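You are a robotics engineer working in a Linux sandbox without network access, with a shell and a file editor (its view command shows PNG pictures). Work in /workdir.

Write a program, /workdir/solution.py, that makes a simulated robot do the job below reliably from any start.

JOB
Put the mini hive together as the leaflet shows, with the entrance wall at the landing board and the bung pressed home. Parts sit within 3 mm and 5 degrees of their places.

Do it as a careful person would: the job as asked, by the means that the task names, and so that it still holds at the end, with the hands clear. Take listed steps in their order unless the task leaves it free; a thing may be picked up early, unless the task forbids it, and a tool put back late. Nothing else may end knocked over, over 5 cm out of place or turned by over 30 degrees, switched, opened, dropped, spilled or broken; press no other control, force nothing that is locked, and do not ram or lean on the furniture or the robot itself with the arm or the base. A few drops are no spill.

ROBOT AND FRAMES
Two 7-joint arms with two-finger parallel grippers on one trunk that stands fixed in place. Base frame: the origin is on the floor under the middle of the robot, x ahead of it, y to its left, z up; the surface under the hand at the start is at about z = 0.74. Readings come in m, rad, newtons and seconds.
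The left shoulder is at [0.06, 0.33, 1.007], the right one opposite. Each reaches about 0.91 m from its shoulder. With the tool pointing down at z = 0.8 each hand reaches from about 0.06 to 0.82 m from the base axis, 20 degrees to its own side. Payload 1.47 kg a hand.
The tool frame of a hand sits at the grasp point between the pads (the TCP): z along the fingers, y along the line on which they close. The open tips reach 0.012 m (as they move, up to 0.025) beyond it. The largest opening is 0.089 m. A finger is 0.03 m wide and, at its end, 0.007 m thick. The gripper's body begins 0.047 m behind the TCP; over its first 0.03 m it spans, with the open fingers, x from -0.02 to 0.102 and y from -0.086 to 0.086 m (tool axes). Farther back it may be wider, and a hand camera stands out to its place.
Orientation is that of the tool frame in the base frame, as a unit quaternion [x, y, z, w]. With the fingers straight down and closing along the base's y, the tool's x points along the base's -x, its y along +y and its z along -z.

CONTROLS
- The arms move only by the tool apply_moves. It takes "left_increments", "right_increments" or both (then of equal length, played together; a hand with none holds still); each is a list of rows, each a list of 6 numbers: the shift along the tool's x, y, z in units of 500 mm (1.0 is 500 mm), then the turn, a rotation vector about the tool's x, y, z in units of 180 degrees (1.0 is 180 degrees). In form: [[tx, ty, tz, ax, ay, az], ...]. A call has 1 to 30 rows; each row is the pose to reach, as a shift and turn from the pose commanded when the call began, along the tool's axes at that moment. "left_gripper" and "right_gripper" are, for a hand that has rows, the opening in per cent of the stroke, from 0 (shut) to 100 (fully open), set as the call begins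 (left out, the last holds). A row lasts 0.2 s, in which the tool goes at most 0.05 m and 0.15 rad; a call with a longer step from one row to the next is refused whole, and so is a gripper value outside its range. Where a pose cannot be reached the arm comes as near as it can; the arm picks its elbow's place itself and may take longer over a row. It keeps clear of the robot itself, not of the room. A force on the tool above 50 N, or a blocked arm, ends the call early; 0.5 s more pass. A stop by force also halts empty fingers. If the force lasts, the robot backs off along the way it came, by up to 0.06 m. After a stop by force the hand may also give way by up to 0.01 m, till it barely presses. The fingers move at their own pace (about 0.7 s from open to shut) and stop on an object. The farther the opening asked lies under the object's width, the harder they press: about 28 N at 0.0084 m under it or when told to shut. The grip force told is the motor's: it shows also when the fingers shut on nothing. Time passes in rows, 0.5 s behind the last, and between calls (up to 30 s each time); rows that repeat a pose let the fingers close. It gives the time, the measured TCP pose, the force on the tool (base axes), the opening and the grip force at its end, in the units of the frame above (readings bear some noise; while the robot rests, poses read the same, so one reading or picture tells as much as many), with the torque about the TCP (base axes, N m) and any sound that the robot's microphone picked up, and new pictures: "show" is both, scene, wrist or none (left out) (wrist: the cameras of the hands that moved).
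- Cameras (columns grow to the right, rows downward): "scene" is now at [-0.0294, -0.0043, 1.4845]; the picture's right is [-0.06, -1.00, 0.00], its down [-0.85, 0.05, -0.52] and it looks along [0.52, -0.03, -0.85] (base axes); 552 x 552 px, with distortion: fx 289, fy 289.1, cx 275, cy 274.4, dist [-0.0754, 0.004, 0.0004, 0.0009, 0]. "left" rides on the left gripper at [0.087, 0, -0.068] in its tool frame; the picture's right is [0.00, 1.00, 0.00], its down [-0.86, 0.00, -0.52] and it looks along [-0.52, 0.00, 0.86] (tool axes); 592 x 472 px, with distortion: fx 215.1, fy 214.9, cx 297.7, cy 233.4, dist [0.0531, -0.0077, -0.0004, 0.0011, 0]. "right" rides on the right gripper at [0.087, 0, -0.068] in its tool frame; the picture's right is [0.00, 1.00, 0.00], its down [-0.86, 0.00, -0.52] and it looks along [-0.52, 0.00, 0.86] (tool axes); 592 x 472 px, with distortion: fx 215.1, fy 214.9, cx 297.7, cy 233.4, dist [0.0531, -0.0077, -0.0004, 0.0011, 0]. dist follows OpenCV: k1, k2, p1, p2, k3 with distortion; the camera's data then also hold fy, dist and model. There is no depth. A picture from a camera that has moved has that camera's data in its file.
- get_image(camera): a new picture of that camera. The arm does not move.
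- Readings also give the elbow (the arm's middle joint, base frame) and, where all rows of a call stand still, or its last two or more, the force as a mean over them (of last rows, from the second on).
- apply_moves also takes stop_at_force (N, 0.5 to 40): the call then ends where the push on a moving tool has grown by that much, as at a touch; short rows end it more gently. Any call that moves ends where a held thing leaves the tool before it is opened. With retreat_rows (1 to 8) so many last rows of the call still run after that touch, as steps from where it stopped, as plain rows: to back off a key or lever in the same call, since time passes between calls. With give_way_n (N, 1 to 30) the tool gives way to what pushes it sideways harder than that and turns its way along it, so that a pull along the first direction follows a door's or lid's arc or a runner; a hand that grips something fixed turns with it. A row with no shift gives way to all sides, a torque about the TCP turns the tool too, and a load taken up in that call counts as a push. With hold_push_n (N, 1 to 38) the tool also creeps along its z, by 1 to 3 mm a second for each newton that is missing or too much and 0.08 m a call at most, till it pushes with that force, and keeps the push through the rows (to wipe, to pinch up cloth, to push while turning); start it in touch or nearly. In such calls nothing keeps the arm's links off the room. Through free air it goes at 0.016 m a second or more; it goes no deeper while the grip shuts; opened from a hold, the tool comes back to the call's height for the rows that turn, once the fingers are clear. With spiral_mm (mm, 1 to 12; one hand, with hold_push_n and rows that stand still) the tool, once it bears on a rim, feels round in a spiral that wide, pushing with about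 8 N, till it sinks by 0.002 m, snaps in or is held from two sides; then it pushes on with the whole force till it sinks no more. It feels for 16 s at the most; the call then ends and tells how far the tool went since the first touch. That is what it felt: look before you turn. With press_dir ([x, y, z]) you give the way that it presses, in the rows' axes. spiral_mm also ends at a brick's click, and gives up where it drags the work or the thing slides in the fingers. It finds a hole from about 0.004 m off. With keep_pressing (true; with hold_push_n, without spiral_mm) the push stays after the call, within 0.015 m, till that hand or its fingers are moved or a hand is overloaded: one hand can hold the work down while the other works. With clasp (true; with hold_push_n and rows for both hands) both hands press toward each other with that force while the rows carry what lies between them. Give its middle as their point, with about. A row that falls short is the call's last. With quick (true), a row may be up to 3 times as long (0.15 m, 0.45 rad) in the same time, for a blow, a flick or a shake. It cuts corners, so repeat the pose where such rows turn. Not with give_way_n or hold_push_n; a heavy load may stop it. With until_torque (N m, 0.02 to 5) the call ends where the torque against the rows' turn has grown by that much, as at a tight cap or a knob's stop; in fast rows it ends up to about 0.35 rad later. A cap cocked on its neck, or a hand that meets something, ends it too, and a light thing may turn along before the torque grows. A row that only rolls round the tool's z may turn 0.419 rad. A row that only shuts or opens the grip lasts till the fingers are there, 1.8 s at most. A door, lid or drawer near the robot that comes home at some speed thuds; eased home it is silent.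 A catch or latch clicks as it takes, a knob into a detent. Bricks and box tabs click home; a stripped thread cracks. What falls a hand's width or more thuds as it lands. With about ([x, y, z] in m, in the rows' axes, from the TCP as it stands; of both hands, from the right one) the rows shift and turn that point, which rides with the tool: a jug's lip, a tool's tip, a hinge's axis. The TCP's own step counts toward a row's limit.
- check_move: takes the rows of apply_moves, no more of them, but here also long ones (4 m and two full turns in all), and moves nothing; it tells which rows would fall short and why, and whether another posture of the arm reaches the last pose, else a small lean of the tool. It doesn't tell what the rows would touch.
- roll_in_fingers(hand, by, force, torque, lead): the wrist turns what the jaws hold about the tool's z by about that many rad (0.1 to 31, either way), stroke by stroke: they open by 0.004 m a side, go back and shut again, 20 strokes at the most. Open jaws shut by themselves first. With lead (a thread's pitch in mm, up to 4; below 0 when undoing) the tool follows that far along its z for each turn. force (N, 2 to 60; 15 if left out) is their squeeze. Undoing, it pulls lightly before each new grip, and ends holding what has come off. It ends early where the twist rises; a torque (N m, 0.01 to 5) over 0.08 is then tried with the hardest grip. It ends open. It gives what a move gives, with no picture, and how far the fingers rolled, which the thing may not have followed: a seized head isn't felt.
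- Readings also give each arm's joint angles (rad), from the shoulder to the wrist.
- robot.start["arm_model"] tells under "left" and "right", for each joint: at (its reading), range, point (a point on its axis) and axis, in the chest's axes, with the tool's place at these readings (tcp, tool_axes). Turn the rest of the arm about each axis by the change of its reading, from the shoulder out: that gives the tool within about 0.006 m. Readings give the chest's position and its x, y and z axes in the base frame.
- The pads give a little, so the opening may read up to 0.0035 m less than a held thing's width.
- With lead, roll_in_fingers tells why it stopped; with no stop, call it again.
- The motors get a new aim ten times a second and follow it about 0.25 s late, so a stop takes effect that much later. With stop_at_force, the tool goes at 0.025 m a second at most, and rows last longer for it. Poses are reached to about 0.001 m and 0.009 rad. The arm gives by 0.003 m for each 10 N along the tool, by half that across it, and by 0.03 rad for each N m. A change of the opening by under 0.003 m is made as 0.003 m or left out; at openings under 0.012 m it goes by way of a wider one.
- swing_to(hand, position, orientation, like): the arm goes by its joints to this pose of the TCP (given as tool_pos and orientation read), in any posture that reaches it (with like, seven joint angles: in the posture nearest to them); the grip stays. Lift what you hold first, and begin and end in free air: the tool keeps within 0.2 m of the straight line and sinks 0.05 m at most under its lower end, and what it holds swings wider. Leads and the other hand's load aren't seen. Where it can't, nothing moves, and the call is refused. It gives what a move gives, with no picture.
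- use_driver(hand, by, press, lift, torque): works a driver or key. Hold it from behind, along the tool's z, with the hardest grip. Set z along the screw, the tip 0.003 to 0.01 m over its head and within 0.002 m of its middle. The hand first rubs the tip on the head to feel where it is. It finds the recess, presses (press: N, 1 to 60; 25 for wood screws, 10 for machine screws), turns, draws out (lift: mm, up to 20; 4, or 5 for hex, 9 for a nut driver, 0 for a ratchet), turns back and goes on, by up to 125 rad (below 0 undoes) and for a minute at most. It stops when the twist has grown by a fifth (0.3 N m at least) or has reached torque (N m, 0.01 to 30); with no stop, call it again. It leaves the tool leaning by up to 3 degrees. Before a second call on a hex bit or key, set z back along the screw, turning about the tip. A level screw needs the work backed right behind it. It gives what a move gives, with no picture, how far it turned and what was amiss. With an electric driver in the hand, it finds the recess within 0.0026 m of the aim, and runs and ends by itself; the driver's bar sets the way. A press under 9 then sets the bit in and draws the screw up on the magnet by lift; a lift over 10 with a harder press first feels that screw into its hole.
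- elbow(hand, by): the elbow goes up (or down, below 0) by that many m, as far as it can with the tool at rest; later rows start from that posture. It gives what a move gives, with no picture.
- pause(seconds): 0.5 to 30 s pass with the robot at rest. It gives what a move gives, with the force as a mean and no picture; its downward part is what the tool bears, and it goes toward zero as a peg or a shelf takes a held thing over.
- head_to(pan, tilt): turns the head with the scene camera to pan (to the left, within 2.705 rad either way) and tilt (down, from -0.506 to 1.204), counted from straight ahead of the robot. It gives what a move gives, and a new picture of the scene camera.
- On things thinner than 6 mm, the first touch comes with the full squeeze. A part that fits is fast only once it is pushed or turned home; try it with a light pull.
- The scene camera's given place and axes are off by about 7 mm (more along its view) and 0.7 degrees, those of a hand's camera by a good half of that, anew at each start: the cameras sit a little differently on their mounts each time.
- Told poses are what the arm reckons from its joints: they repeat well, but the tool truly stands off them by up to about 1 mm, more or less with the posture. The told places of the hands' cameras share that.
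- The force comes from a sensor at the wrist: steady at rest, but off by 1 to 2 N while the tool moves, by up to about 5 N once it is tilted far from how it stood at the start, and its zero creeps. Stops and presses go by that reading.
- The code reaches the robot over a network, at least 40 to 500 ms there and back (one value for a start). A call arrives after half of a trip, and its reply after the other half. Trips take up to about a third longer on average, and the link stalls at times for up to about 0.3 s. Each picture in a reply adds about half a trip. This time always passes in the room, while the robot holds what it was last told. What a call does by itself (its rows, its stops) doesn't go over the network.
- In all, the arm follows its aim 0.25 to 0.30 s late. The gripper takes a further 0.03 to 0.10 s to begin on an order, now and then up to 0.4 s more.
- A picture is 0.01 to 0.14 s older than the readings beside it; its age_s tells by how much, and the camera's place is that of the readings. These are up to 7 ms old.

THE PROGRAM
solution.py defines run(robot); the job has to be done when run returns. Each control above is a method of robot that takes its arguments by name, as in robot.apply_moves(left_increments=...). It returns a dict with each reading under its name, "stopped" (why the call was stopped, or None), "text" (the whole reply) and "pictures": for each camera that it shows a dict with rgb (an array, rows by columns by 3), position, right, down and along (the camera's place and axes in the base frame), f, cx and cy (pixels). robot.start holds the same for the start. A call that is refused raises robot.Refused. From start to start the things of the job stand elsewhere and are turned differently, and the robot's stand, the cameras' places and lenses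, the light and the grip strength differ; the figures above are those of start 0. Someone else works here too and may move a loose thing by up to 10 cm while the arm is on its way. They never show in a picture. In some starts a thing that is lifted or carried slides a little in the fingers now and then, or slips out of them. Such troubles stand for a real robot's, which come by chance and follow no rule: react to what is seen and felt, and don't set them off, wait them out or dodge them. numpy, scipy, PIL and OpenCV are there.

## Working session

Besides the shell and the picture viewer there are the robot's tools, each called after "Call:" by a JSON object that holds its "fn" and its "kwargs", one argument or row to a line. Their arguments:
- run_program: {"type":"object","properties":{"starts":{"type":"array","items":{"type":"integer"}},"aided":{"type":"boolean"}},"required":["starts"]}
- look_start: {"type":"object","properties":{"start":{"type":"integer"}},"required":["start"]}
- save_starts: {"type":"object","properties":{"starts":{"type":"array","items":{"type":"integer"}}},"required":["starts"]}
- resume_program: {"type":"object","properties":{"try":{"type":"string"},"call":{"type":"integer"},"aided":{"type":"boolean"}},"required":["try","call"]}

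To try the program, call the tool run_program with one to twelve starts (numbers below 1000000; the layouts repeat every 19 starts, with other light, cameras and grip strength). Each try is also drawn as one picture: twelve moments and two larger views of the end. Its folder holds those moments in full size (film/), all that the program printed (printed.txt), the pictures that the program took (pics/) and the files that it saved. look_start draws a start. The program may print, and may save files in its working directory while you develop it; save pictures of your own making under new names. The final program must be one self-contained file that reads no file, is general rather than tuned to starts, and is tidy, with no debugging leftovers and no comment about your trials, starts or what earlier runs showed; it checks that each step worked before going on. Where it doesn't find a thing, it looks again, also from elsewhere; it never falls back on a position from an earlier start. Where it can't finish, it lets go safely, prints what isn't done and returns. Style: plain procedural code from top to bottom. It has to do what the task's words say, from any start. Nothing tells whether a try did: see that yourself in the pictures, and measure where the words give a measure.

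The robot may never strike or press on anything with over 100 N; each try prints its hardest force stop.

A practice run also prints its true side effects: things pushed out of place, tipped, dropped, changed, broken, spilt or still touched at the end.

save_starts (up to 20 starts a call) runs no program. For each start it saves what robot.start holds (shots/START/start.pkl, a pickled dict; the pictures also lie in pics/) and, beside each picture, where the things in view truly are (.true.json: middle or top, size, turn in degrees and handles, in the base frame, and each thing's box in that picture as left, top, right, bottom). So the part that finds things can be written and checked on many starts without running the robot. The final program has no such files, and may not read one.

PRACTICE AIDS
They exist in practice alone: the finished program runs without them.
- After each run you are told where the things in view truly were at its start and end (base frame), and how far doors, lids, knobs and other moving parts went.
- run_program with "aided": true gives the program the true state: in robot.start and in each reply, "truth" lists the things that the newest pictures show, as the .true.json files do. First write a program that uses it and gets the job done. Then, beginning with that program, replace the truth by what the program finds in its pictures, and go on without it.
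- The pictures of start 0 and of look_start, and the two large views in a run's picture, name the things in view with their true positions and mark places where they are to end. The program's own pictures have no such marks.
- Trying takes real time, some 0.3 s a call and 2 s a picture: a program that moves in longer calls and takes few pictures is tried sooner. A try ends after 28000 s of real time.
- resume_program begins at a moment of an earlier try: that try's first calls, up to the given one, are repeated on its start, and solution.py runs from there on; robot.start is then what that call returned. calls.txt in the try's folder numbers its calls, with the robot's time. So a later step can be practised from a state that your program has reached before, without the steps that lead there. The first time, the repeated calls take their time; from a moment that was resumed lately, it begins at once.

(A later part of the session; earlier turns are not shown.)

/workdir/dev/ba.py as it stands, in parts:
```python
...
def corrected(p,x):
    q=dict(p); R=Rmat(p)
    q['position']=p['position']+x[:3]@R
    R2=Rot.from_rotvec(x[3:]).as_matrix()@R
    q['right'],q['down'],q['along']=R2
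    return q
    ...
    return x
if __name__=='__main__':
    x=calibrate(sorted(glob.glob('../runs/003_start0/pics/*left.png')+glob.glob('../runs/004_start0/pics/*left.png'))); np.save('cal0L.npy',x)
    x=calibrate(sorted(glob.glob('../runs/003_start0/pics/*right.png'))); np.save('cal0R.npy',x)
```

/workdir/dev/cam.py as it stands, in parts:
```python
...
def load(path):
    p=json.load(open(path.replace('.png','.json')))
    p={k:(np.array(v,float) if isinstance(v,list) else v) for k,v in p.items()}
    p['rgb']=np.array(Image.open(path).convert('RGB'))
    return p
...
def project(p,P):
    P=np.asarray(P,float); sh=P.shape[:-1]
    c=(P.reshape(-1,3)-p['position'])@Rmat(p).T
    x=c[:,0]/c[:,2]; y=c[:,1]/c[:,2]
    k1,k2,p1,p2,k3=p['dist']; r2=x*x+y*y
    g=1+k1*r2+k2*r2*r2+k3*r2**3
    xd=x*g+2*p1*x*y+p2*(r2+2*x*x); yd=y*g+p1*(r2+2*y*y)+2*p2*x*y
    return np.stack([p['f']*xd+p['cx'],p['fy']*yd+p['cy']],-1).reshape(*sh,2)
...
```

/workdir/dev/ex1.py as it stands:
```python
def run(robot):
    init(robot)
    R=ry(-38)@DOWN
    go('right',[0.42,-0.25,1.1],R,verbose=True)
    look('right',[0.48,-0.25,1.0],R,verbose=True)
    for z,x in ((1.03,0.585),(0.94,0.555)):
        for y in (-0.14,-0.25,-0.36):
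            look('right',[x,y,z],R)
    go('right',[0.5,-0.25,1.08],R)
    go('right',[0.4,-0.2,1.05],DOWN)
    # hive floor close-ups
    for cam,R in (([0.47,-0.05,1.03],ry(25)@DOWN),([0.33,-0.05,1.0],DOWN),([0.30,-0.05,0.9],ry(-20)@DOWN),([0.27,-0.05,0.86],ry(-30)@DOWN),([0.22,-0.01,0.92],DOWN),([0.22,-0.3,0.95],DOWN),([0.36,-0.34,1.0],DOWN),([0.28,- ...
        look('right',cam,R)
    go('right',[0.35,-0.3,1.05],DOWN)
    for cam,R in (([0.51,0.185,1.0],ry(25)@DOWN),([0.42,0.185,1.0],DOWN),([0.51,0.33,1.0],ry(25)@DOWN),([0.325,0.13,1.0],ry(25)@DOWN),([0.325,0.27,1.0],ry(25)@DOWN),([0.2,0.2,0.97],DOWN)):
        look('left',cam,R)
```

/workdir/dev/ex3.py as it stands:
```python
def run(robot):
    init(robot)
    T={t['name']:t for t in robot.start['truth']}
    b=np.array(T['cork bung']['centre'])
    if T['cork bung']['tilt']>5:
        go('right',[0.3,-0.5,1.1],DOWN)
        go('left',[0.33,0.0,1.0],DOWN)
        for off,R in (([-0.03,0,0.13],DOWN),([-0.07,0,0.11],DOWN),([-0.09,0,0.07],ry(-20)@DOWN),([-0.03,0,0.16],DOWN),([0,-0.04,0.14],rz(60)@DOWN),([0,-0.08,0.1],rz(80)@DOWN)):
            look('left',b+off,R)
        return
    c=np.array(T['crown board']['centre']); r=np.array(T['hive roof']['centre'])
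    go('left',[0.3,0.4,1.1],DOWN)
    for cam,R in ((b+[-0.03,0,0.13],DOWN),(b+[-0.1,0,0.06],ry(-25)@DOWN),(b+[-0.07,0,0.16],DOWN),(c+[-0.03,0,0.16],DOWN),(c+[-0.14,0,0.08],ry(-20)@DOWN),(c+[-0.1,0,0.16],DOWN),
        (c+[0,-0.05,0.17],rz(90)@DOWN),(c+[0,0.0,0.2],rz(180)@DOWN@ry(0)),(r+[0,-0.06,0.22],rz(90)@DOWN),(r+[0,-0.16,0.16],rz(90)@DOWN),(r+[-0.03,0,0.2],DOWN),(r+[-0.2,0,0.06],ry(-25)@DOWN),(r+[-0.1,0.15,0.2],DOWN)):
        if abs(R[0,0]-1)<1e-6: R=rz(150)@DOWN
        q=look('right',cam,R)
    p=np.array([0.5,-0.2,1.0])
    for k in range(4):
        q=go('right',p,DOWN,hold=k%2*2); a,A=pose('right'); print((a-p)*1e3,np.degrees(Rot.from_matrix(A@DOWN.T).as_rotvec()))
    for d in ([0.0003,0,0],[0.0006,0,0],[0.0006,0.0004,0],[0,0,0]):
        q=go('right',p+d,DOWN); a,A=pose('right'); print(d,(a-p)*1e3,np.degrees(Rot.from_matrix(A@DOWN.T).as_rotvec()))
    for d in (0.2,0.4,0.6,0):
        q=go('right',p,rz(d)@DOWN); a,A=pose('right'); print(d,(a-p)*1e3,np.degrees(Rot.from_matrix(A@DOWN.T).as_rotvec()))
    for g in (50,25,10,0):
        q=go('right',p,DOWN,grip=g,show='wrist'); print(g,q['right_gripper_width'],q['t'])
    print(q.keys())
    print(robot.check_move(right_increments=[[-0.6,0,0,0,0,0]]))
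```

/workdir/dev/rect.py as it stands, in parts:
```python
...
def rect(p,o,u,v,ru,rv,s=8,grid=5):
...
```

View /tmp/b.png

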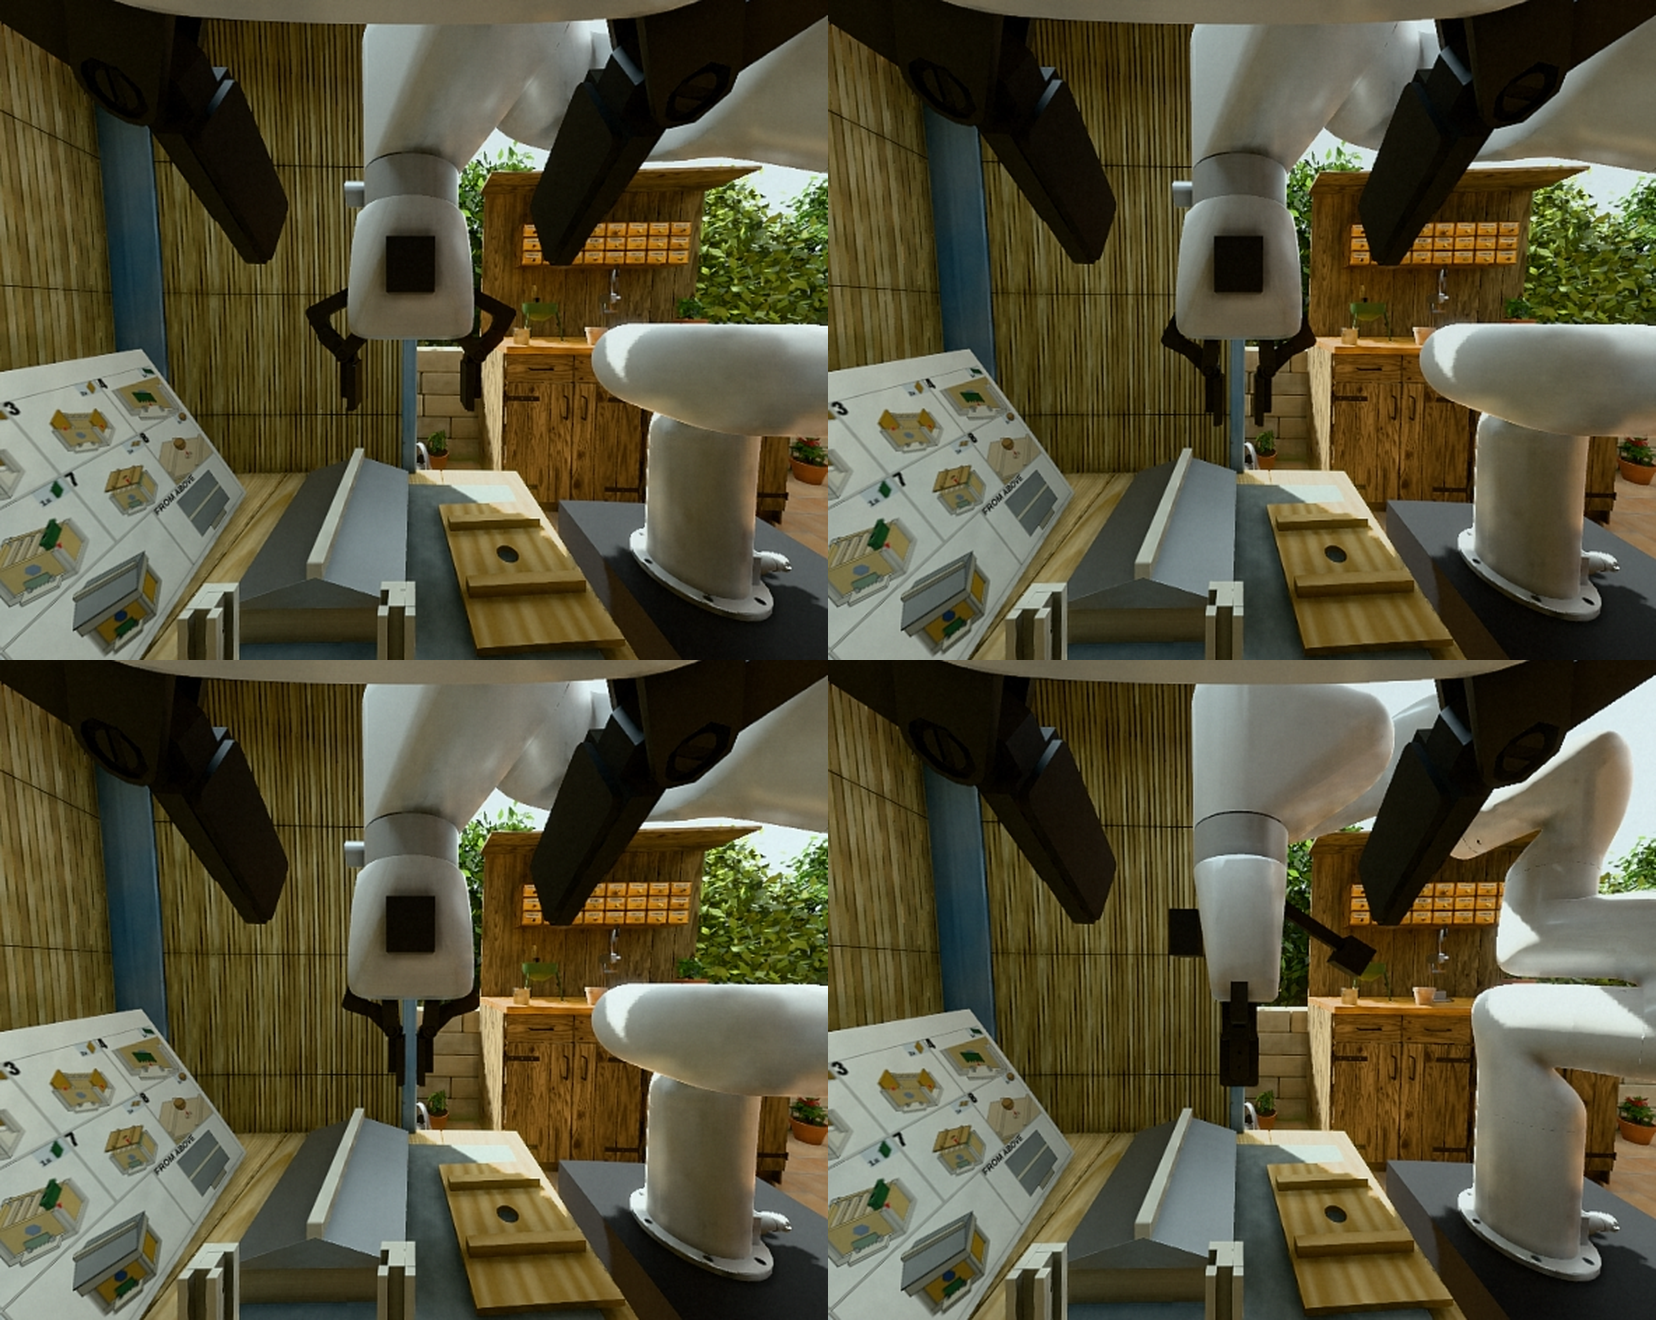

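```bash
cd /workdir/dev; python3 - <<'E'
from rect import *
import glob
Y=[0,1,0];X=[1,0,0];Z=[0,0,1]
F=sorted(glob.glob('../runs/006_start0/pics/*left.png'))[1:]; P=[corrected(load(f),np.load('cal0L.npy')) for f in F]
for p in P: p['rgb']=(255*(p['rgb']/255.)**0.5).astype(np.uint8)
o=[0.42,-0.2,1.0]
ims=[rect(P[i],o,X,Z,(-10,100),(-35,180),3,grid=10) for i in (0,1,2)]+[rect(P[3],o,X,Z,(-125,75),(-35,180),3,grid=10)]
W=Image.new('RGB',(1610,650))
for i,im in enumerate(ims): W.paste(im,(i*333,0))
W.save('/tmp/a.png')
E
```

```text
(no output)
```

View /tmp/a.png

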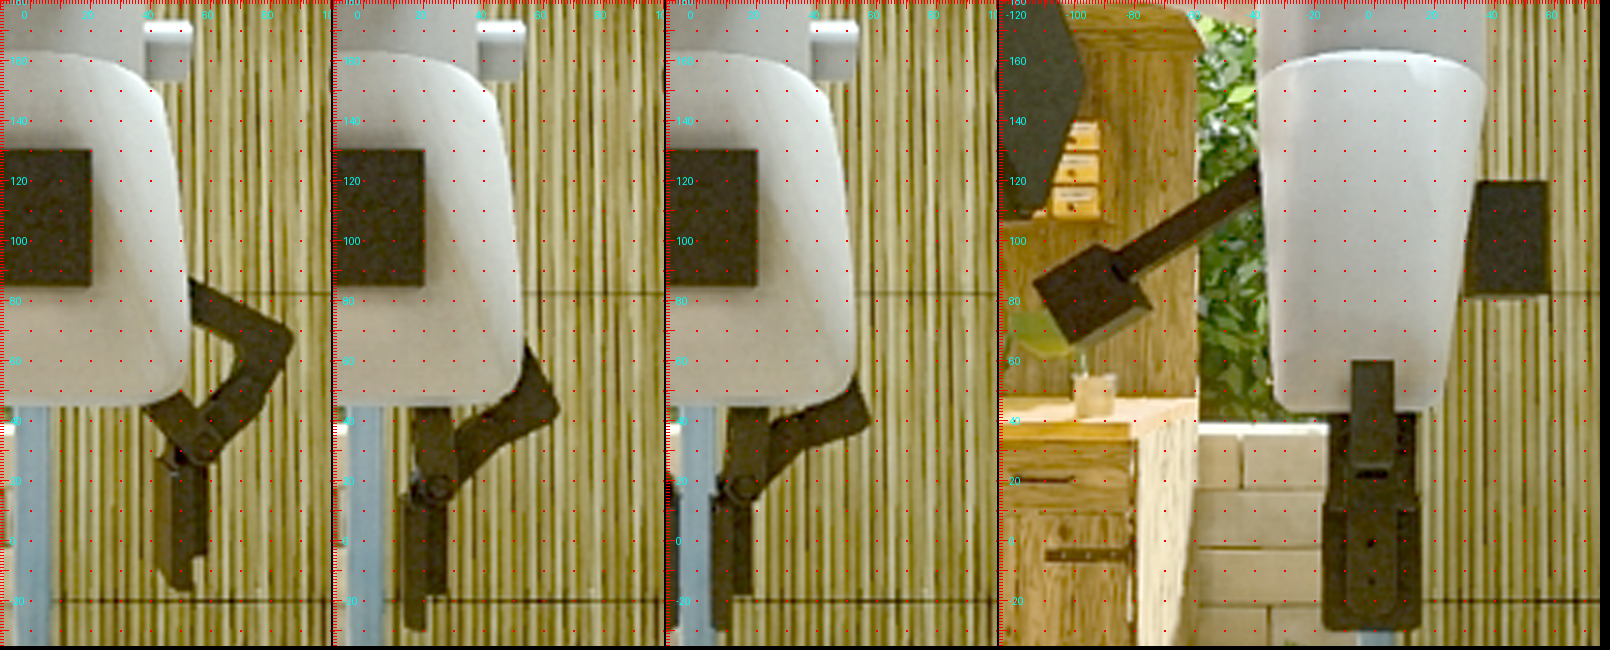

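```bash
mkdir -p /workdir/src; cd /workdir/src; cat > a_geometry.py <<'E'
"""Put the mini hive together in the leaflet's order.

Every part is known as a set of convex solids. The program finds the parts by fitting the edges of
these models to its pictures, plans each grasp for reach and clearance, lines the held part up with
the hive by sight, sets it in by feel and looks again before it goes on.

Shapes are written in mm, everything else is in m, rad and N. Poses are 4 x 4 matrices.
"""
import itertools

import cv2
import numpy as np
from scipy.spatial import ConvexHull
from scipy.spatial.transform import Rotation

MM = 0.001
DEG = np.pi / 180
X, Y, Z = np.eye(3)


# ---------------------------------------------------------------- poses

def shift(x=0.0, y=0.0, z=0.0):
    pose = np.eye(4)
    pose[:3, 3] = x, y, z
    return pose


def turn(rotvec):
    pose = np.eye(4)
    pose[:3, :3] = Rotation.from_rotvec(rotvec).as_matrix()
    return pose


def twist_pose(twist):
    return shift(*twist[:3]) @ turn(twist[3:])


def twist_between(a, b):
    """The shift and turn from pose a to pose b, in a's axes."""
    step = np.linalg.inv(a) @ b
    return np.r_[step[:3, 3], Rotation.from_matrix(step[:3, :3]).as_rotvec()]


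def placed(pose, points):
    return points @ pose[:3, :3].T + pose[:3, 3]


def raised(pose, height):
    return shift(z=height) @ pose


def unit(v):
    return v / np.maximum(np.linalg.norm(v, axis=-1, keepdims=True), 1e-12)


def spread(x, y, z, about_x, about_y, about_z):
    """How far a pose may be off along and about its own axes, given in mm and degrees."""
    return np.array([x * MM, y * MM, z * MM, about_x * DEG, about_y * DEG, about_z * DEG])


# ---------------------------------------------------------------- solids and shapes

def solid(corners, colour=None):
    """A convex solid. One without a colour hides and blocks things, but is not looked for."""
    corners = np.array(corners, float) * MM
    planes = np.unique(ConvexHull(corners).equations.round(7) + 0.0, axis=0)
    return {"corners": corners, "planes": planes, "colour": colour}


def box(xs, ys, zs, colour=None):
    return solid(list(itertools.product(xs, ys, zs)), colour)


def both(half):
    return -half, half


def drum(rings, colour=None):
    """A body of revolution from (radius, height) pairs."""
    angles = np.arange(24) * 15 * DEG
    return solid([(r * np.cos(a), r * np.sin(a), z) for r, z in rings for a in angles], colour)


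def gap_to(solids, points):
    """Roughly the distance of each point from the solids; below 0 inside."""
    return np.min([(points @ s["planes"][:, :3].T + s["planes"][:, 3]).max(-1) for s in solids], axis=0)


def edges_of(body, spacing):
    """Rows of point, direction and the two face normals along a solid's edges."""
    planes, corners = body["planes"], body["corners"]
    on_plane = abs(corners @ planes[:, :3].T + planes[:, 3]) < 1e-6
    rows = []
    for i, j in itertools.combinations(range(len(planes)), 2):
        ends = corners[on_plane[:, i] & on_plane[:, j]]
        if len(ends) == 2:
            count = int(np.ceil(np.linalg.norm(ends[1] - ends[0]) / spacing))
            for part in (np.arange(count) + 0.5) / count:
                rows.append([ends[0] + part * (ends[1] - ends[0]), unit(ends[1] - ends[0]), planes[i, :3], planes[j, :3]])
    return np.array(rows)


def shape(solids, marks=()):
    """Solids with the edges that a picture can show: outer ones, and the rims of marks and holes."""
    edges = [edges_of(s, 2.5 * MM) for s in solids if s["colour"]]
    edges = np.concatenate(edges) if edges else np.zeros((0, 4, 3))
    point, first, second = edges[:, 0], edges[:, 2], edges[:, 3]
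    into_first = unit(first * (first * second).sum(1, keepdims=True) - second)
    into_second = unit(second * (first * second).sum(1, keepdims=True) - first)
    keep = np.ones(len(edges), bool)
    if len(edges):
        for probe in (first + into_first, second + into_second):
            keep &= gap_to(solids, point + 0.15 * MM * probe) > 0
    rows = [edges[keep]]
    for outline, normal in marks:
        outline = np.array(outline, float) * MM
        for a, b in zip(outline, np.roll(outline, -1, axis=0)):
            count = int(np.ceil(np.linalg.norm(b - a) / (2.5 * MM)))
            rows.append([[a + (k + 0.5) / count * (b - a), unit(b - a), normal, normal] for k in range(count)])
    corners = np.concatenate([s["corners"] for s in solids])
    return {"solids": solids, "edges": np.concatenate(rows), "low": corners.min(0), "high": corners.max(0)}


E
cat > b_kit.py <<'E'
# ---------------------------------------------------------------- the kit
# Each part stands on z = 0 of its own frame, turned as it sits in the hive: x points from the
# landing board to the back wall.

WHITE, GREY, YELLOW = (190, 185, 170), (105, 112, 112), (170, 125, 10)
GREEN, WOOD, CORK = (25, 105, 35), (175, 135, 65), (170, 120, 60)


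def floor_shape():
    solids = [box(both(73.6), both(103.6), (0, 22), WHITE), box((-112, -73.6), both(52), (12, 22), WHITE)]
    for sx, sy in itertools.product((-1, 1), repeat=2):
        for xs, ys in (((67.6, 73.6), (80.4, 103.6)), ((50.4, 67.6), (97.6, 103.6)),
                       ((56.4, 67.6), (86.4, 97.6)), ((50.4, 56.4), (80.4, 86.4))):
            solids.append(box(sx * np.array(xs), sy * np.array(ys), (22, 127), WHITE))
    for sy in (-1, 1):
        for xs, ys in (((-84.8, -81.8), (29, 40)), ((-76.8, -73.8), (29, 40)), ((-81.8, -76.8), (36.2, 40))):
            solids.append(box(xs, sy * np.array(ys), (22, 40), GREY))
    return shape(solids)


def long_wall_shape(inward):
    solids = [box(both(5), both(85.6), (0, 105), YELLOW), box((5 * inward, 13 * inward), both(78.5), (79, 90), WOOD)]
    for low, high in ((8.8, 23.2), (40.8, 55.2), (72.8, 78.5)):
        for sy in (-1, 1):
            base = itertools.product((5 * inward, 13 * inward), (sy * low, sy * high), (90, 94))
            top = itertools.product((7.5 * inward, 10.5 * inward), (sy * (low + 2.5), sy * (high - 2.5)), (98,))
            solids.append(solid([*base, *top]))
    badge = [(-5, 21 * np.sin(a), 62 + 21 * np.cos(a)) for a in np.arange(6) * 60 * DEG]
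    return shape(solids, [(badge, -X)] if inward > 0 else [])


def frame_shape():
    solids = [box(both(56), both(8), (82, 94), WOOD), box(both(38), both(2), (6, 82)), box(both(38), both(8), (0, 6))]
    return shape(solids + [box((38 * sx, 44 * sx), both(10), (0, 82), WOOD) for sx in (-1, 1)])


def feeder_shape():
    slots = [([(8 * sx, -4, 94), (36 * sx, -4, 94), (36 * sx, 4, 94), (8 * sx, 4, 94)], Z) for sx in (-1, 1)]
    return shape([box(both(56), both(8), (82, 94), GREEN), box(both(44), both(11), (0, 82), GREEN)], slots)


def crown_shape():
    battens = [box(both(66), (43 * sy, 57 * sy), (8, 22), WOOD) for sy in (-1, 1)]
    hole = [(13.2 * np.cos(a), 13.2 * np.sin(a), 8) for a in np.arange(24) * 15 * DEG]
    return shape([box(both(72), both(102), (0, 8), WOOD)] + battens, [(hole, Z)])


def roof_shape():
    slopes = [(x, y, z) for x, z in ((-85, 38), (-85, 40), (0, 68), (85, 40), (85, 38)) for y in both(118)]
    return shape([box(both(81), both(112), (0, 38), WHITE), solid(slopes, GREY), box(both(8), both(118), (64, 82), WHITE)])


SHAPES = {
    "board": shape([box(both(180), both(440), (-10, 0), GREY)]),
    "hive floor": floor_shape(),
    "entrance wall": long_wall_shape(1),
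    "plain long wall": long_wall_shape(-1),
    "short wall": shape([box(both(55.6), both(5), (0, 105), YELLOW)]),
    "entrance gate": shape([box(both(2), both(35), (0, 40), GREEN)]),
    "wax frame": frame_shape(),
    "frame feeder": feeder_shape(),
    "crown board": crown_shape(),
    "cork bung": shape([drum(((18, 6), (18, 17.5), (16.5, 19)), CORK), drum(((12, 0), (13, 6)), CORK)]),
    "hive roof": roof_shape(),
}

# name: kind, its holder on the work board (None for loose things), its place on the hive floor
PARTS = {
    "entrance wall": ("entrance wall", (50, 235), (-62, 0, 22)),
    "plain long wall": ("plain long wall", (130, 235), (62, 0, 22)),
    "first short wall": ("short wall", (90, 361), (0, -92, 22)),
    "second short wall": ("short wall", (90, 413), (0, 92, 22)),
    "entrance gate": ("entrance gate", (-125, 40), (-79.3, 0, 22)),
    "first wax frame": ("wax frame", (-95, 405), (0, 64, 30)),
    "second wax frame": ("wax frame", (-95, 349), (0, 32, 30)),
    "third wax frame": ("wax frame", (-95, 293), (0, 0, 30)),
    "fourth wax frame": ("wax frame", (-95, 237), (0, -32, 30)),
    "frame feeder": ("frame feeder", (-95, 181), (0, -64, 30)),
    "crown board": ("crown board", None, (0, 0, 127)),
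    "cork bung": ("cork bung", None, (0, 0, 129)),
    "hive roof": ("hive roof", None, (0, 0, 114)),
}
JIG = shift(0.07, 0, 0)


# ---------------------------------------------------------------- the gripper, in the tool frame

def tip_reach(opening):
    """How far the fingertips stand beyond the TCP; they swing on links of 55 mm."""
    return np.sqrt(0.055 ** 2 - (opening / 2 - 0.0089) ** 2) - 0.030


def gripper_solids(opening):
    half, tip = opening / 2 / MM, tip_reach(opening) / MM
    shell = [(x, y, z) for xs, z in (((-23, 35), -46), ((-38, 40), -160)) for x in xs for y in both(53)]
    solids = [solid(shell), box((-59, -30), both(19), (-123, -82))]
    for s in (-1, 1):
        link = [(x, s * (half + y), tip - z) for x in both(16) for y, z in ((0, 40), (19, 42), (19, 75), (0, 75))]
        elbow = [(x, s * (half + y), tip - z) for x in both(8) for y, z in ((15, 42), (53, 66), (45, 85), (10, 70))]
        solids += [box(both(16), (s * half, s * (half + 7)), (tip - 40, tip)),
                   box(both(9), (s * half, s * (half + 13.5)), (tip - 45, tip - 10)), solid(link), solid(elbow)]
    return solids


CAMERA_BODY = [box((72, 112), both(16), (-100, -60)), box((35, 90), both(8), (-125, -85))]


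E
cat > c_vision.py <<'E'
# ---------------------------------------------------------------- seeing

def new_view(picture, camera, blockers=()):
    """A picture without distortion, with its camera's told pose and the solids that ride before it."""
    height, width = picture["rgb"].shape[:2]
    lens = np.array([[picture["f"], 0, picture["cx"]], [0, picture.get("fy", picture["f"]), picture["cy"]], [0, 0, 1]])
    bend = np.array(picture.get("dist", np.zeros(5)), float)
    cols, rows = cv2.initUndistortRectifyMap(lens, bend, None, lens, (width, height), cv2.CV_32FC1)
    image = cv2.remap(picture["rgb"].astype(np.float32), cols, rows, cv2.INTER_CUBIC, borderMode=cv2.BORDER_REPLICATE)
    told = shift(*picture["position"])
    told[:3, :3] = Rotation.from_matrix(np.array([picture["right"], picture["down"], picture["along"]]).T).as_matrix()
    return {"image": image.clip(0, 255), "inside": (cols > 2) & (cols < width - 3) & (rows > 2) & (rows < height - 3),
            "lens": lens, "told": told, "camera": camera, "own": np.eye(4), "blockers": list(blockers)}


def eye_of(world, view):
    return view["told"] @ world["mount"][view["camera"]] @ view["own"]


def project(view, eye, points):
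    ahead = (points - eye[:3, 3]) @ eye[:3, :3]
    depth = np.where(ahead[..., 2:] > 0.01, ahead[..., 2:], 1e-6)
    return ahead[..., :2] / depth * view["lens"].diagonal()[:2] + view["lens"][:2, 2]


def in_picture(view, pixels):
    height, width = view["inside"].shape
    cols = np.rint(pixels[..., 0].clip(0, width - 1)).astype(int)
    rows = np.rint(pixels[..., 1].clip(0, height - 1)).astype(int)
    return view["inside"][rows, cols] & (cols > 0) & (cols < width - 1) & (rows > 0) & (rows < height - 1)


def hidden(origin, points, bodies):
    """Which points lie behind one of the bodies, each given as (solids, pose)."""
    out = np.zeros(len(points), bool)
    for solids, pose in bodies:
        back = np.linalg.inv(pose)
        start, ends = placed(back, origin), placed(back, points)
        for body in solids:
            before = body["planes"][:, :3] @ start + body["planes"][:, 3]
            change = body["planes"][:, :3] @ (ends - start).T
            change[abs(change) < 1e-12] = 1e-12
            crossing = -before[:, None] / change
            enter = np.where(change < 0, crossing, 0).max(0)
            leave = np.where(change > 0, crossing, 1).min(0)
            out |= enter < leave
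    return out


def bodies_of(world, leave_out=()):
    return [(t["shape"]["solids"], t["pose"]) for name, t in world["things"].items() if name not in leave_out]


def seen_edges(world, view, name):
    """The points of a thing's edges that this view shows, in its own frame, and the edges' directions."""
    thing, eye = world["things"][name], eye_of(world, view)
    pose, edges = thing["pose"], thing["shape"]["edges"]
    sight = unit(placed(np.linalg.inv(pose), eye[:3, 3]) - edges[:, 0])
    first, second = (edges[:, 2] * sight).sum(1), (edges[:, 3] * sight).sum(1)
    bend = (edges[:, 2] * edges[:, 3]).sum(1)
    shows = (np.maximum(first, second) > 0) & ((bend < 0.9) | (bend > 0.9999) | (first * second < 0))
    edges = edges[shows & in_picture(view, project(view, eye, placed(pose, edges[:, 0])))]
    outward = unit(edges[:, 2] + edges[:, 3])
    points = placed(pose, edges[:, 0] + 0.4 * MM * outward)
    edges = edges[~hidden(eye[:3, 3], points, bodies_of(world) + view["blockers"])]
    return edges[:, 0], edges[:, 1]


def edge_pixels(view, eye, pose, points, directions):
    """Where edge points fall in the picture, and the edges' normals there."""
    pixels = project(view, eye, placed(pose, points))
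    along = project(view, eye, placed(pose, points + MM * directions)) - pixels
    length = np.linalg.norm(along, axis=-1)
    along = unit(along)
    return pixels, np.stack([-along[..., 1], along[..., 0]], -1), length


def find_steps(view, pixels, normals, reach):
    """Steps of colour across each edge point: the offsets in pixels and strengths of the four best."""
    offsets = np.arange(-reach - 1.5, reach + 1.6, 0.5)
    along = np.stack([normals[:, 1], -normals[:, 0]], -1)
    profile = 0
    for k in (-2, -1, 0, 1, 2):
        at = (pixels[:, None] + k * along[:, None] + offsets[None, :, None] * normals[:, None]).astype(np.float32)
        profile = profile + cv2.remap(view["image"], at[..., 0], at[..., 1], cv2.INTER_CUBIC) / 5
    slope = np.linalg.norm(profile[:, 4:] + profile[:, 3:-1] - profile[:, 1:-3] - profile[:, :-4], axis=2) / 3
    left, mid, right = slope[:, :-2], slope[:, 1:-1], slope[:, 2:]
    strength = np.where((mid > left) & (mid >= right), mid, 0)
    where = offsets[3:-3] + 0.25 * (left - right) / np.minimum(left - 2 * mid + right, -1e-6)
    best = np.argsort(-strength, axis=1)[:, :4]
    return np.take_along_axis(where, best, 1), np.take_along_axis(strength, best, 1)


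def measure(world, view, name, reach):
    """Match a thing's edges with steps of colour within reach pixels."""
    points, directions = seen_edges(world, view, name)
    pixels, normals, length = edge_pixels(view, eye_of(world, view), world["things"][name]["pose"], points, directions)
    keep = length > 0.25
    if keep.sum() < 5:
        return None
    offsets, strength = find_steps(view, pixels[keep], normals[keep], reach)
    trust = np.clip((strength - 1.5) / 6, 0, 1) * np.sqrt(strength / np.maximum(strength.max(1, keepdims=True), 1e-6))
    return {"view": view, "name": name, "points": points[keep], "normals": normals[keep], "trust": trust,
            "marks": (pixels[keep] * normals[keep]).sum(1, keepdims=True) + offsets,
            "share": np.minimum(length[keep] * 2.5 / 5, 1)}


def misfit(world, match, width):
    """Per edge point: the distance in pixels to the likeliest step, its weight, and its slope in space."""
    view, eye = match["view"], eye_of(world, match["view"])
    points = placed(world["things"][match["name"]]["pose"], match["points"])
    now = (project(view, eye, points) * match["normals"]).sum(1)
    slope = np.stack([((project(view, eye, points + 1e-5 * axis) * match["normals"]).sum(1) - now) / 1e-5 for axis in (X, Y, Z)], 1)
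    off = match["marks"] - now[:, None]
    weight = match["trust"] / (1 + (off / width) ** 2) ** 2
    best = weight.argmax(1)[:, None]
    return np.take_along_axis(off, best, 1)[:, 0], np.take_along_axis(weight, best, 1)[:, 0], points, slope


def twist_slope(pose, points, slope):
    return np.c_[slope @ pose[:3, :3], np.cross(points - pose[:3, 3], slope) @ pose[:3, :3]]


def fit(world, views, doubts, reaches=(5, 3), calibrate=False):
    """Move the things named in doubts, each within its doubt, till their edges lie on the pictures'.

    With calibrate, the cameras' seats on their mounts and each view's own small error are found too.
    Returns, per thing, the share of its visible edges that the pictures bear out, and their amount.
    """
    unknowns = [(world["things"][name], "pose", doubt) for name, doubt in doubts.items()]
    slot = {name: k for k, name in enumerate(doubts)}
    if calibrate:
        for camera in sorted({v["camera"] for v in views}):
            slot[camera] = len(unknowns)
            unknowns.append((world["mount"], camera, spread(5, 5, 6, 0.6, 0.6, 0.6)))
        for view in views:
            slot[id(view)] = len(unknowns)
            unknowns.append((view, "own", spread(0.5, 0.5, 0.5, 0.07, 0.07, 0.07)))
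    first = [holder[key].copy() for holder, key, _ in unknowns]
    firmness = np.concatenate([1 / doubt ** 2 for _, _, doubt in unknowns])
    for reach in reaches:
        matches = [m for m in (measure(world, v, name, reach) for v in views for name in doubts) if m]
        for width in np.geomspace(reach * 0.7, max(reach * 0.25, 0.7), 5):
            normal = np.diag(firmness)
            pull = -firmness * np.concatenate([twist_between(a, holder[key]) for a, (holder, key, _) in zip(first, unknowns)])
            for match in matches:
                off, weight, points, slope = misfit(world, match, width)
                rows, slots = [twist_slope(world["things"][match["name"]]["pose"], points, slope)], [slot[match["name"]]]
                if calibrate:
                    rows += [-twist_slope(eye_of(world, match["view"]), points, slope)] * 2
                    slots += [slot[match["view"]["camera"]], slot[id(match["view"])]]
                rows, index = np.hstack(rows), np.concatenate([6 * k + np.arange(6) for k in slots])
                weighted = rows * (weight * match["share"] / width ** 2)[:, None]
                normal[np.ix_(index, index)] += weighted.T @ rows
                pull[index] += weighted.T @ off
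            for (holder, key, _), step in zip(unknowns, np.linalg.solve(normal, pull).reshape(-1, 6)):
                holder[key] = holder[key] @ twist_pose(step)
    found, total = dict.fromkeys(doubts, 0.0), dict.fromkeys(doubts, 0.0)
    for match in matches:
        found[match["name"]] += misfit(world, match, 1.5)[1] @ match["share"]
        total[match["name"]] += match["share"].sum()
    return {name: (found[name] / max(total[name], 1.0), total[name]) for name in doubts}


E
cd ../dev; cat > T.py <<'E'
import glob,json,sys,pickle,time
import numpy as np
exec(''.join(open(f).read() for f in sorted(glob.glob('/workdir/src/*.py'))))
from cam import load
from PIL import Image, ImageDraw
np.set_printoptions(precision=2,suppress=True,linewidth=170)
CAMT=np.eye(4); CAMT[:3,:3]=np.array([[0,1,0],[-0.8557,0,-0.5175],[-0.5175,0,0.8557]]).T; CAMT[:3,3]=0.087,0,-0.068
def V(path,opening=0.0888):
    cam=path.split('_')[-1][:-4]; v=new_view(load(path),cam); v['path']=path
    if cam!='scene': v['blockers']=[(gripper_solids(opening),v['told']@np.linalg.inv(CAMT))]
    return v
def W0(start):
    t={x['name']:x for x in json.load(open(f'/workdir/shots/{start%19}/pics/000_scene.true.json'))['things']}
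    b=shift(*t['mini hive work board']['centre'][:2],0.75)
    th={'board':b,'hive floor':b@JIG}
    w={'things':{k:{'shape':SHAPES[k],'pose':p} for k,p in th.items()},'mount':{c:np.eye(4) for c in ('left','right','scene')},'truth':t}
    for n,(kind,h,_) in PARTS.items():
        p=b@shift(h[0]*MM,h[1]*MM,0) if h else shift(*t[n]['centre'][:2],t[n]['foot_top_z'][0])@turn(Z*(t[n]['yaw']+90)*DEG)
        w['things'][n]={'shape':SHAPES[kind],'pose':p}
    return w
def overlay(w,v,names=None,s=2,crop=None,gamma=0.7,flip=True):
    im=(255*(v['image']/255)**gamma).astype(np.uint8); H,Wd=im.shape[:2]
    I=Image.fromarray(im).resize((Wd*s,H*s),Image.BICUBIC); d=ImageDraw.Draw(I)
    for n in names or w['things']:
        m=measure(w,v,n,3)
        if not m: continue
        off,wt,P,_=misfit(w,m,1.5); uv=(project(v,eye_of(w,v),P)+0.5)*s-0.5
        for (x,y),k in zip(uv,wt): d.rectangle([x-0.5,y-0.5,x+0.5,y+0.5],fill=(0,255,255) if k>0.4 else (255,0,0))
    if crop: I=I.crop([c*s for c in crop])
    return I.rotate(180) if flip and v['camera']!='scene' else I
def sheet(ims,cols,out='/tmp/a.png'):
    w=max(i.width for i in ims);h=max(i.height for i in ims)
    Wd=Image.new('RGB',(w*min(cols,len(ims)),h*((len(ims)+cols-1)//cols)))
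    for i,im in enumerate(ims): Wd.paste(im,((i%cols)*w,(i//cols)*h))
    Wd.save(out)
def tw(a,b): t=twist_between(a,b); return np.r_[t[:3]/MM,t[3:]/DEG]
E
cat > dims.py <<'E'
from T import *
def edge_report(w,views,name,minn=12):
    # per model edge: least-squares offset along its two face normals
    E=w['things'][name]['shape']['edges']; acc={}
    lut={tuple(e[0].round(6)):e for e in E}
    for v in views:
        m=measure(w,v,name,5)
        if not m: continue
        off,wt,P,sl=misfit(w,m,2.5); sl=sl@w['things'][name]['pose'][:3,:3]
        for p,o,k,g,sh in zip(m['points'],off,wt,sl,m['share']):
            e=lut[tuple(p.round(6))]; ax=int(abs(e[1]).argmax()); 
            if abs(e[1][ax])<0.999: continue
            oth=[i for i in range(3) if i!=ax]
            key=('xyz'[ax],)+tuple(round(abs(p[i])*1e3 if i==1 or (i==0 and name not in('hive floor','entrance wall','plain long wall')) else p[i]*1e3,1) for i in oth)
            sg=np.array([np.sign(p[i]) if i==1 or (i==0 and name not in('hive floor','entrance wall','plain long wall')) else 1 for i in oth])
            acc.setdefault(key,[]).append([*(g[oth]*sg*1e-3),o,k*sh,sh])
    out=[]
    for key in sorted(acc):
        a=np.array(acc[key]); 
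        if a[:,4].sum()<minn: continue
        J=a[:,:2]; k=a[:,3]; H=(J*k[:,None]).T@J+np.eye(2)*1.0; x=np.linalg.solve(H,(J*k[:,None]).T@a[:,2])
        out.append('%s%s n%d q%.1f (%+.1f %+.1f)'%(key[0],tuple(map(float,key[1:])),a[:,4].sum(),k.sum()/a[:,4].sum(),*x))
    print(name+':',' | '.join(out))
if __name__=='__main__':
    w=W0(0); del w['things']['cork bung']
    F=sorted(glob.glob('../runs/003_start0/pics/*left.png'))+[f for f in sorted(glob.glob('../runs/004_start0/pics/*left.png')) if 0<int(f.split('/')[-1][:3])<15]+sorted(glob.glob('../runs/005_start0/pics/*left.png'))[1:]+sorted(glob.glob('../runs/006_start0/pics/*left.png'))[1:2]
    views=[V(f) for f in F]
    x=np.load('cal0L.npy'); w['mount']['left']=shift(*x[:3])@turn(-x[3:]*0)
    p0={n:t['pose'].copy() for n,t in w['things'].items()}
    t0=time.time()
    q=fit(w,views,{n:spread(1,1,0.05,0.1,0.1,0.5) if n!='board' else spread(.1,.1,.05,.01,.01,.01) for n in w['things']},(8,5,3,3),True); print(time.time()-t0)
    print(tw(np.eye(4),w['mount']['left']))
    for n in q: print(n,np.round(q[n],2),tw(p0[n],w['things'][n]['pose']))
    print(np.std([tw(np.eye(4),v['own']) for v in views],axis=0))
    pickle.dump((w,views),open('/tmp/w0.pkl','wb'))
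    for n in ('hive floor','crown board','hive roof','entrance wall','first short wall','fourth wax frame','frame feeder'): edge_report(w,views,n,40)
E
python3 dims.py
```

```text
6.304442882537842
[-1.41  0.06  5.24  0.34  0.29 -0.37]
board [   0.81 1971.85] [-0.05  0.06 -0.07  0.01 -0.   -0.  ]
hive floor [   0.76 7849.63] [-0.02 -0.21 -0.09  0.   -0.07 -0.06]
entrance wall [   0.79 1268.12] [ 0.08  0.34 -0.   -0.01 -0.02 -0.09]
plain long wall [   0.82 1282.22] [ 0.1   0.33  0.01 -0.05  0.02 -0.12]
first short wall [  0.9  475.99] [ 0.49  0.42 -0.03 -0.05  0.02  0.02]
second short wall [  0.89 331.65] [ 0.57  0.72 -0.01  0.    0.01  0.02]
entrance gate [  0.82 579.28] [-0.2  -0.08  0.04 -0.05  0.01 -0.05]
first wax frame [  0.82 497.02] [-0.3   0.72 -0.    0.05 -0.1   0.03]
second wax frame [  0.81 558.68] [-0.22  0.46  0.01 -0.02 -0.05  0.05]
third wax frame [  0.81 586.03] [-0.3   0.32  0.02 -0.04 -0.06  0.06]
fourth wax frame [  0.85 575.51] [-0.3   0.2   0.02 -0.04 -0.03 -0.05]
frame feeder [  0.9  701.91] [-0.12  0.15 -0.01 -0.01 -0.07  0.02]
crown board [   0.81 2054.29] [ 0.34  0.15 -0.01 -0.27 -0.12  0.08]
hive roof [   0.74 1572.97] [-0.03  0.2   0.1   0.24 -0.2   0.26]
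[0.32 0.3  0.34 0.04 0.03 0.04]
hive floor: x(29.0, 40.0) n68 q0.7 (-0.4 +0.2) | x(36.2, 40.0) n53 q0.8 (-0.4 +0.3) | x(40.0, 40.0) n124 q0.8 (-0.3 +0.3) | x(52.0, 12.0) n99 q0.5 (+0.8 +0.3) | x(52.0, 22.0) n296 q0.2 (+1.3 -0.3) | x(80.4, 127.0) n109 q0.8 (-0.3 +0.3) | x(86.4, 127.0) n142 q0.8 (-0.1 +0.2) | x(97.6, 127.0) n40 q0.9 (-0.1 +0.3) | x(103.6, 22.0) n524 q1.0 (+0.1 -0.2) | x(103.6, 127.0) n154 q0.8 (+0.3 +0.2) | y(-112.0, 12.0) n148 q0.9 (-0.0 -0.5) | y(-112.0, 22.0) n360 q0.9 (+0.1 -0.2) | y(-84.8, 40.0) n85 q0.7 (+0.2 +0.2) | y(-81.8, 40.0) n49 q0.9 (+0.0 +0.4) | y(-76.8, 40.0) n46 q0.8 (+0.4 +0.2) | y(-73.8, 40.0) n79 q0.8 (-0.1 +0.5) | y(-73.6, 22.0) n198 q0.8 (-0.4 -0.2) | y(-73.6, 127.0) n80 q0.7 (-0.3 +0.4) | y(-56.4, 127.0) n74 q0.9 (+0.1 +0.2) | y(-50.4, 127.0) n64 q0.8 (+0.2 +0.3) | y(50.4, 127.0) n55 q1.0 (-0.2 +0.1) | y(56.4, 127.0) n68 q0.9 (-0.2 +0.4) | y(73.6, 22.0) n350 q1.0 (-0.6 +0.3) | y(73.6, 127.0) n89 q0.8 (+0.3 +0.4) | z(-112.0, 52.0) n46 q0.6 (-0.1 +0.9) | z(-84.8, 29.0) n72 q0.7 (+0.1 -0.6) | z(-84.8, 40.0) n83 q0.6 (+0.2 -0.6) | z(-81.8, 29.0) n54 q0.7 (+0.2 -0.4) | z(-76.8, 29.0) n48 q0.6 (+0.3 -0.5) | z(-73.8, 29.0) n57 q0.7 (+0.2 -0.2) | z(-73.8, 40.0) n44 q0.9 (+0.1 -0.4) | z(-73.6, 80.4) n337 q0.8 (-0.3 -0.3) | z(-73.6, 103.6) n440 q0.8 (-0.3 +0.3) | z(-67.6, 80.4) n271 q1.0 (+0.0 -0.2) | z(-56.4, 80.4) n254 q1.0 (-0.1 -0.0) | z(-50.4, 80.4) n307 q0.8 (+0.3 -0.2) | z(-50.4, 86.4) n86 q0.9 (+0.2 -0.0) | z(-50.4, 97.6) n113 q0.9 (+0.2 -0.1) | z(-50.4, 103.6) n197 q0.8 (+0.1 +0.2) | z(50.4, 80.4) n324 q0.7 (-0.2 -0.2) | z(50.4, 86.4) n318 q1.0 (-0.3 +0.1) | z(50.4, 97.6) n339 q1.0 (-0.2 -0.1) | z(50.4, 103.6) n381 q0.7 (-0.3 +0.3) | z(56.4, 80.4) n176 q0.9 (+0.1 -0.3) | z(67.6, 80.4) n204 q1.0 (-0.0 -0.1) | z(73.6, 80.4) n177 q0.7 (+0.4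 -0.2) | z(73.6, 103.6) n99 q0.9 (+0.5 +0.1)
crown board: x(43.0, 22.0) n300 q0.8 (-0.1 -0.2) | x(57.0, 22.0) n303 q0.8 (-0.1 +0.2) | x(102.0, 0.0) n246 q0.7 (-0.0 -0.1) | x(102.0, 8.0) n342 q0.9 (+0.2 -0.0) | y(66.0, 22.0) n54 q0.9 (+0.0 -0.2) | y(72.0, 0.0) n160 q0.9 (-0.2 +0.0) | y(72.0, 8.0) n377 q0.9 (+0.1 -0.2) | z(66.0, 43.0) n43 q0.9 (-0.2 -0.4) | z(66.0, 57.0) n43 q0.7 (-0.0 -0.6)
hive roof: x(112.0, 0.0) n246 q0.9 (+0.4 -0.2) | x(118.0, 38.0) n217 q0.8 (-0.1 +0.4) | y(8.0, 82.0) n190 q0.9 (-0.3 -0.6) | y(85.0, 38.0) n111 q0.7 (-0.5 +0.2) | y(85.0, 40.0) n323 q0.9 (-0.0 +0.4) | z(8.0, 118.0) n50 q0.8 (-0.4 -0.2) | z(81.0, 112.0) n120 q0.6 (+0.9 +0.7)
entrance wall: y(-5.0, 105.0) n275 q1.0 (+0.1 -0.0) | y(5.0, 105.0) n257 q1.0 (-0.1 +0.1) | y(13.0, 79.0) n107 q0.6 (+0.0 +0.7) | y(13.0, 90.0) n95 q0.8 (-0.0 -0.7) | z(-5.0, 85.6) n206 q0.9 (+0.2 -0.1) | z(5.0, 85.6) n126 q0.9 (-0.1 -0.1)
first short wall: x(5.0, 105.0) n239 q1.0 (-0.1 -0.0) | z(55.6, 5.0) n210 q0.9 (-0.2 -0.0)
fourth wax frame: x(8.0, 82.0) n89 q0.7 (-0.4 +0.1) | x(8.0, 94.0) n207 q1.0 (+0.0 -0.1) | z(38.0, 10.0) n59 q0.8 (+0.2 -0.1) | z(44.0, 10.0) n121 q0.8 (-0.2 +0.0)
frame feeder: x(4.0, 94.0) n105 q1.0 (+0.1 +0.1) | x(8.0, 94.0) n200 q1.0 (-0.0 -0.1) | x(11.0, 82.0) n103 q0.8 (-0.1 -0.1) | z(44.0, 11.0) n164 q0.9 (+0.1 -0.1)
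```

```bash
cd /workdir/dev; python3 - <<'E'
from T import *
w,views=pickle.load(open('/tmp/w0.pkl','rb'))
def g(s): return [v for v in views if s in v['path']][0]
ims=[overlay(w,g('003_start0/pics/033'),crop=(100,150,492,400),s=2),overlay(w,g('006_start0'),crop=(160,0,480,170),s=2).resize((784,416)),overlay(w,g('004_start0/pics/005'),crop=(0,50,392,300),s=2)]
import rect as RC
def R(s,*a,**k):
    v=g(s); e=eye_of(w,v); p={'rgb':v['image'].astype(np.uint8),'position':e[:3,3],'right':e[:3,0],'down':e[:3,1],'along':e[:3,2],'f':v['lens'][0,0],'fy':v['lens'][1,1],'cx':v['lens'][0,2],'cy':v['lens'][1,2],'dist':np.zeros(5)}
    return RC.rect(p,*a,**k)
ims.append(R('003_start0/pics/033',[0.465,0.185,0.75],Y,Z,(-95,95),(-10,110),4))
ims.append(R('006_start0',[0.51,-0.34+0.118,0.75],X,Z,(-95,95),(-10,100),4))
ims.append(R('003_start0/pics/026',[0.51,0.185,0.762],Y,X,(-100,190),(-90,90),2.7))
sheet(ims,2)
E
```

```text
(no output)
```

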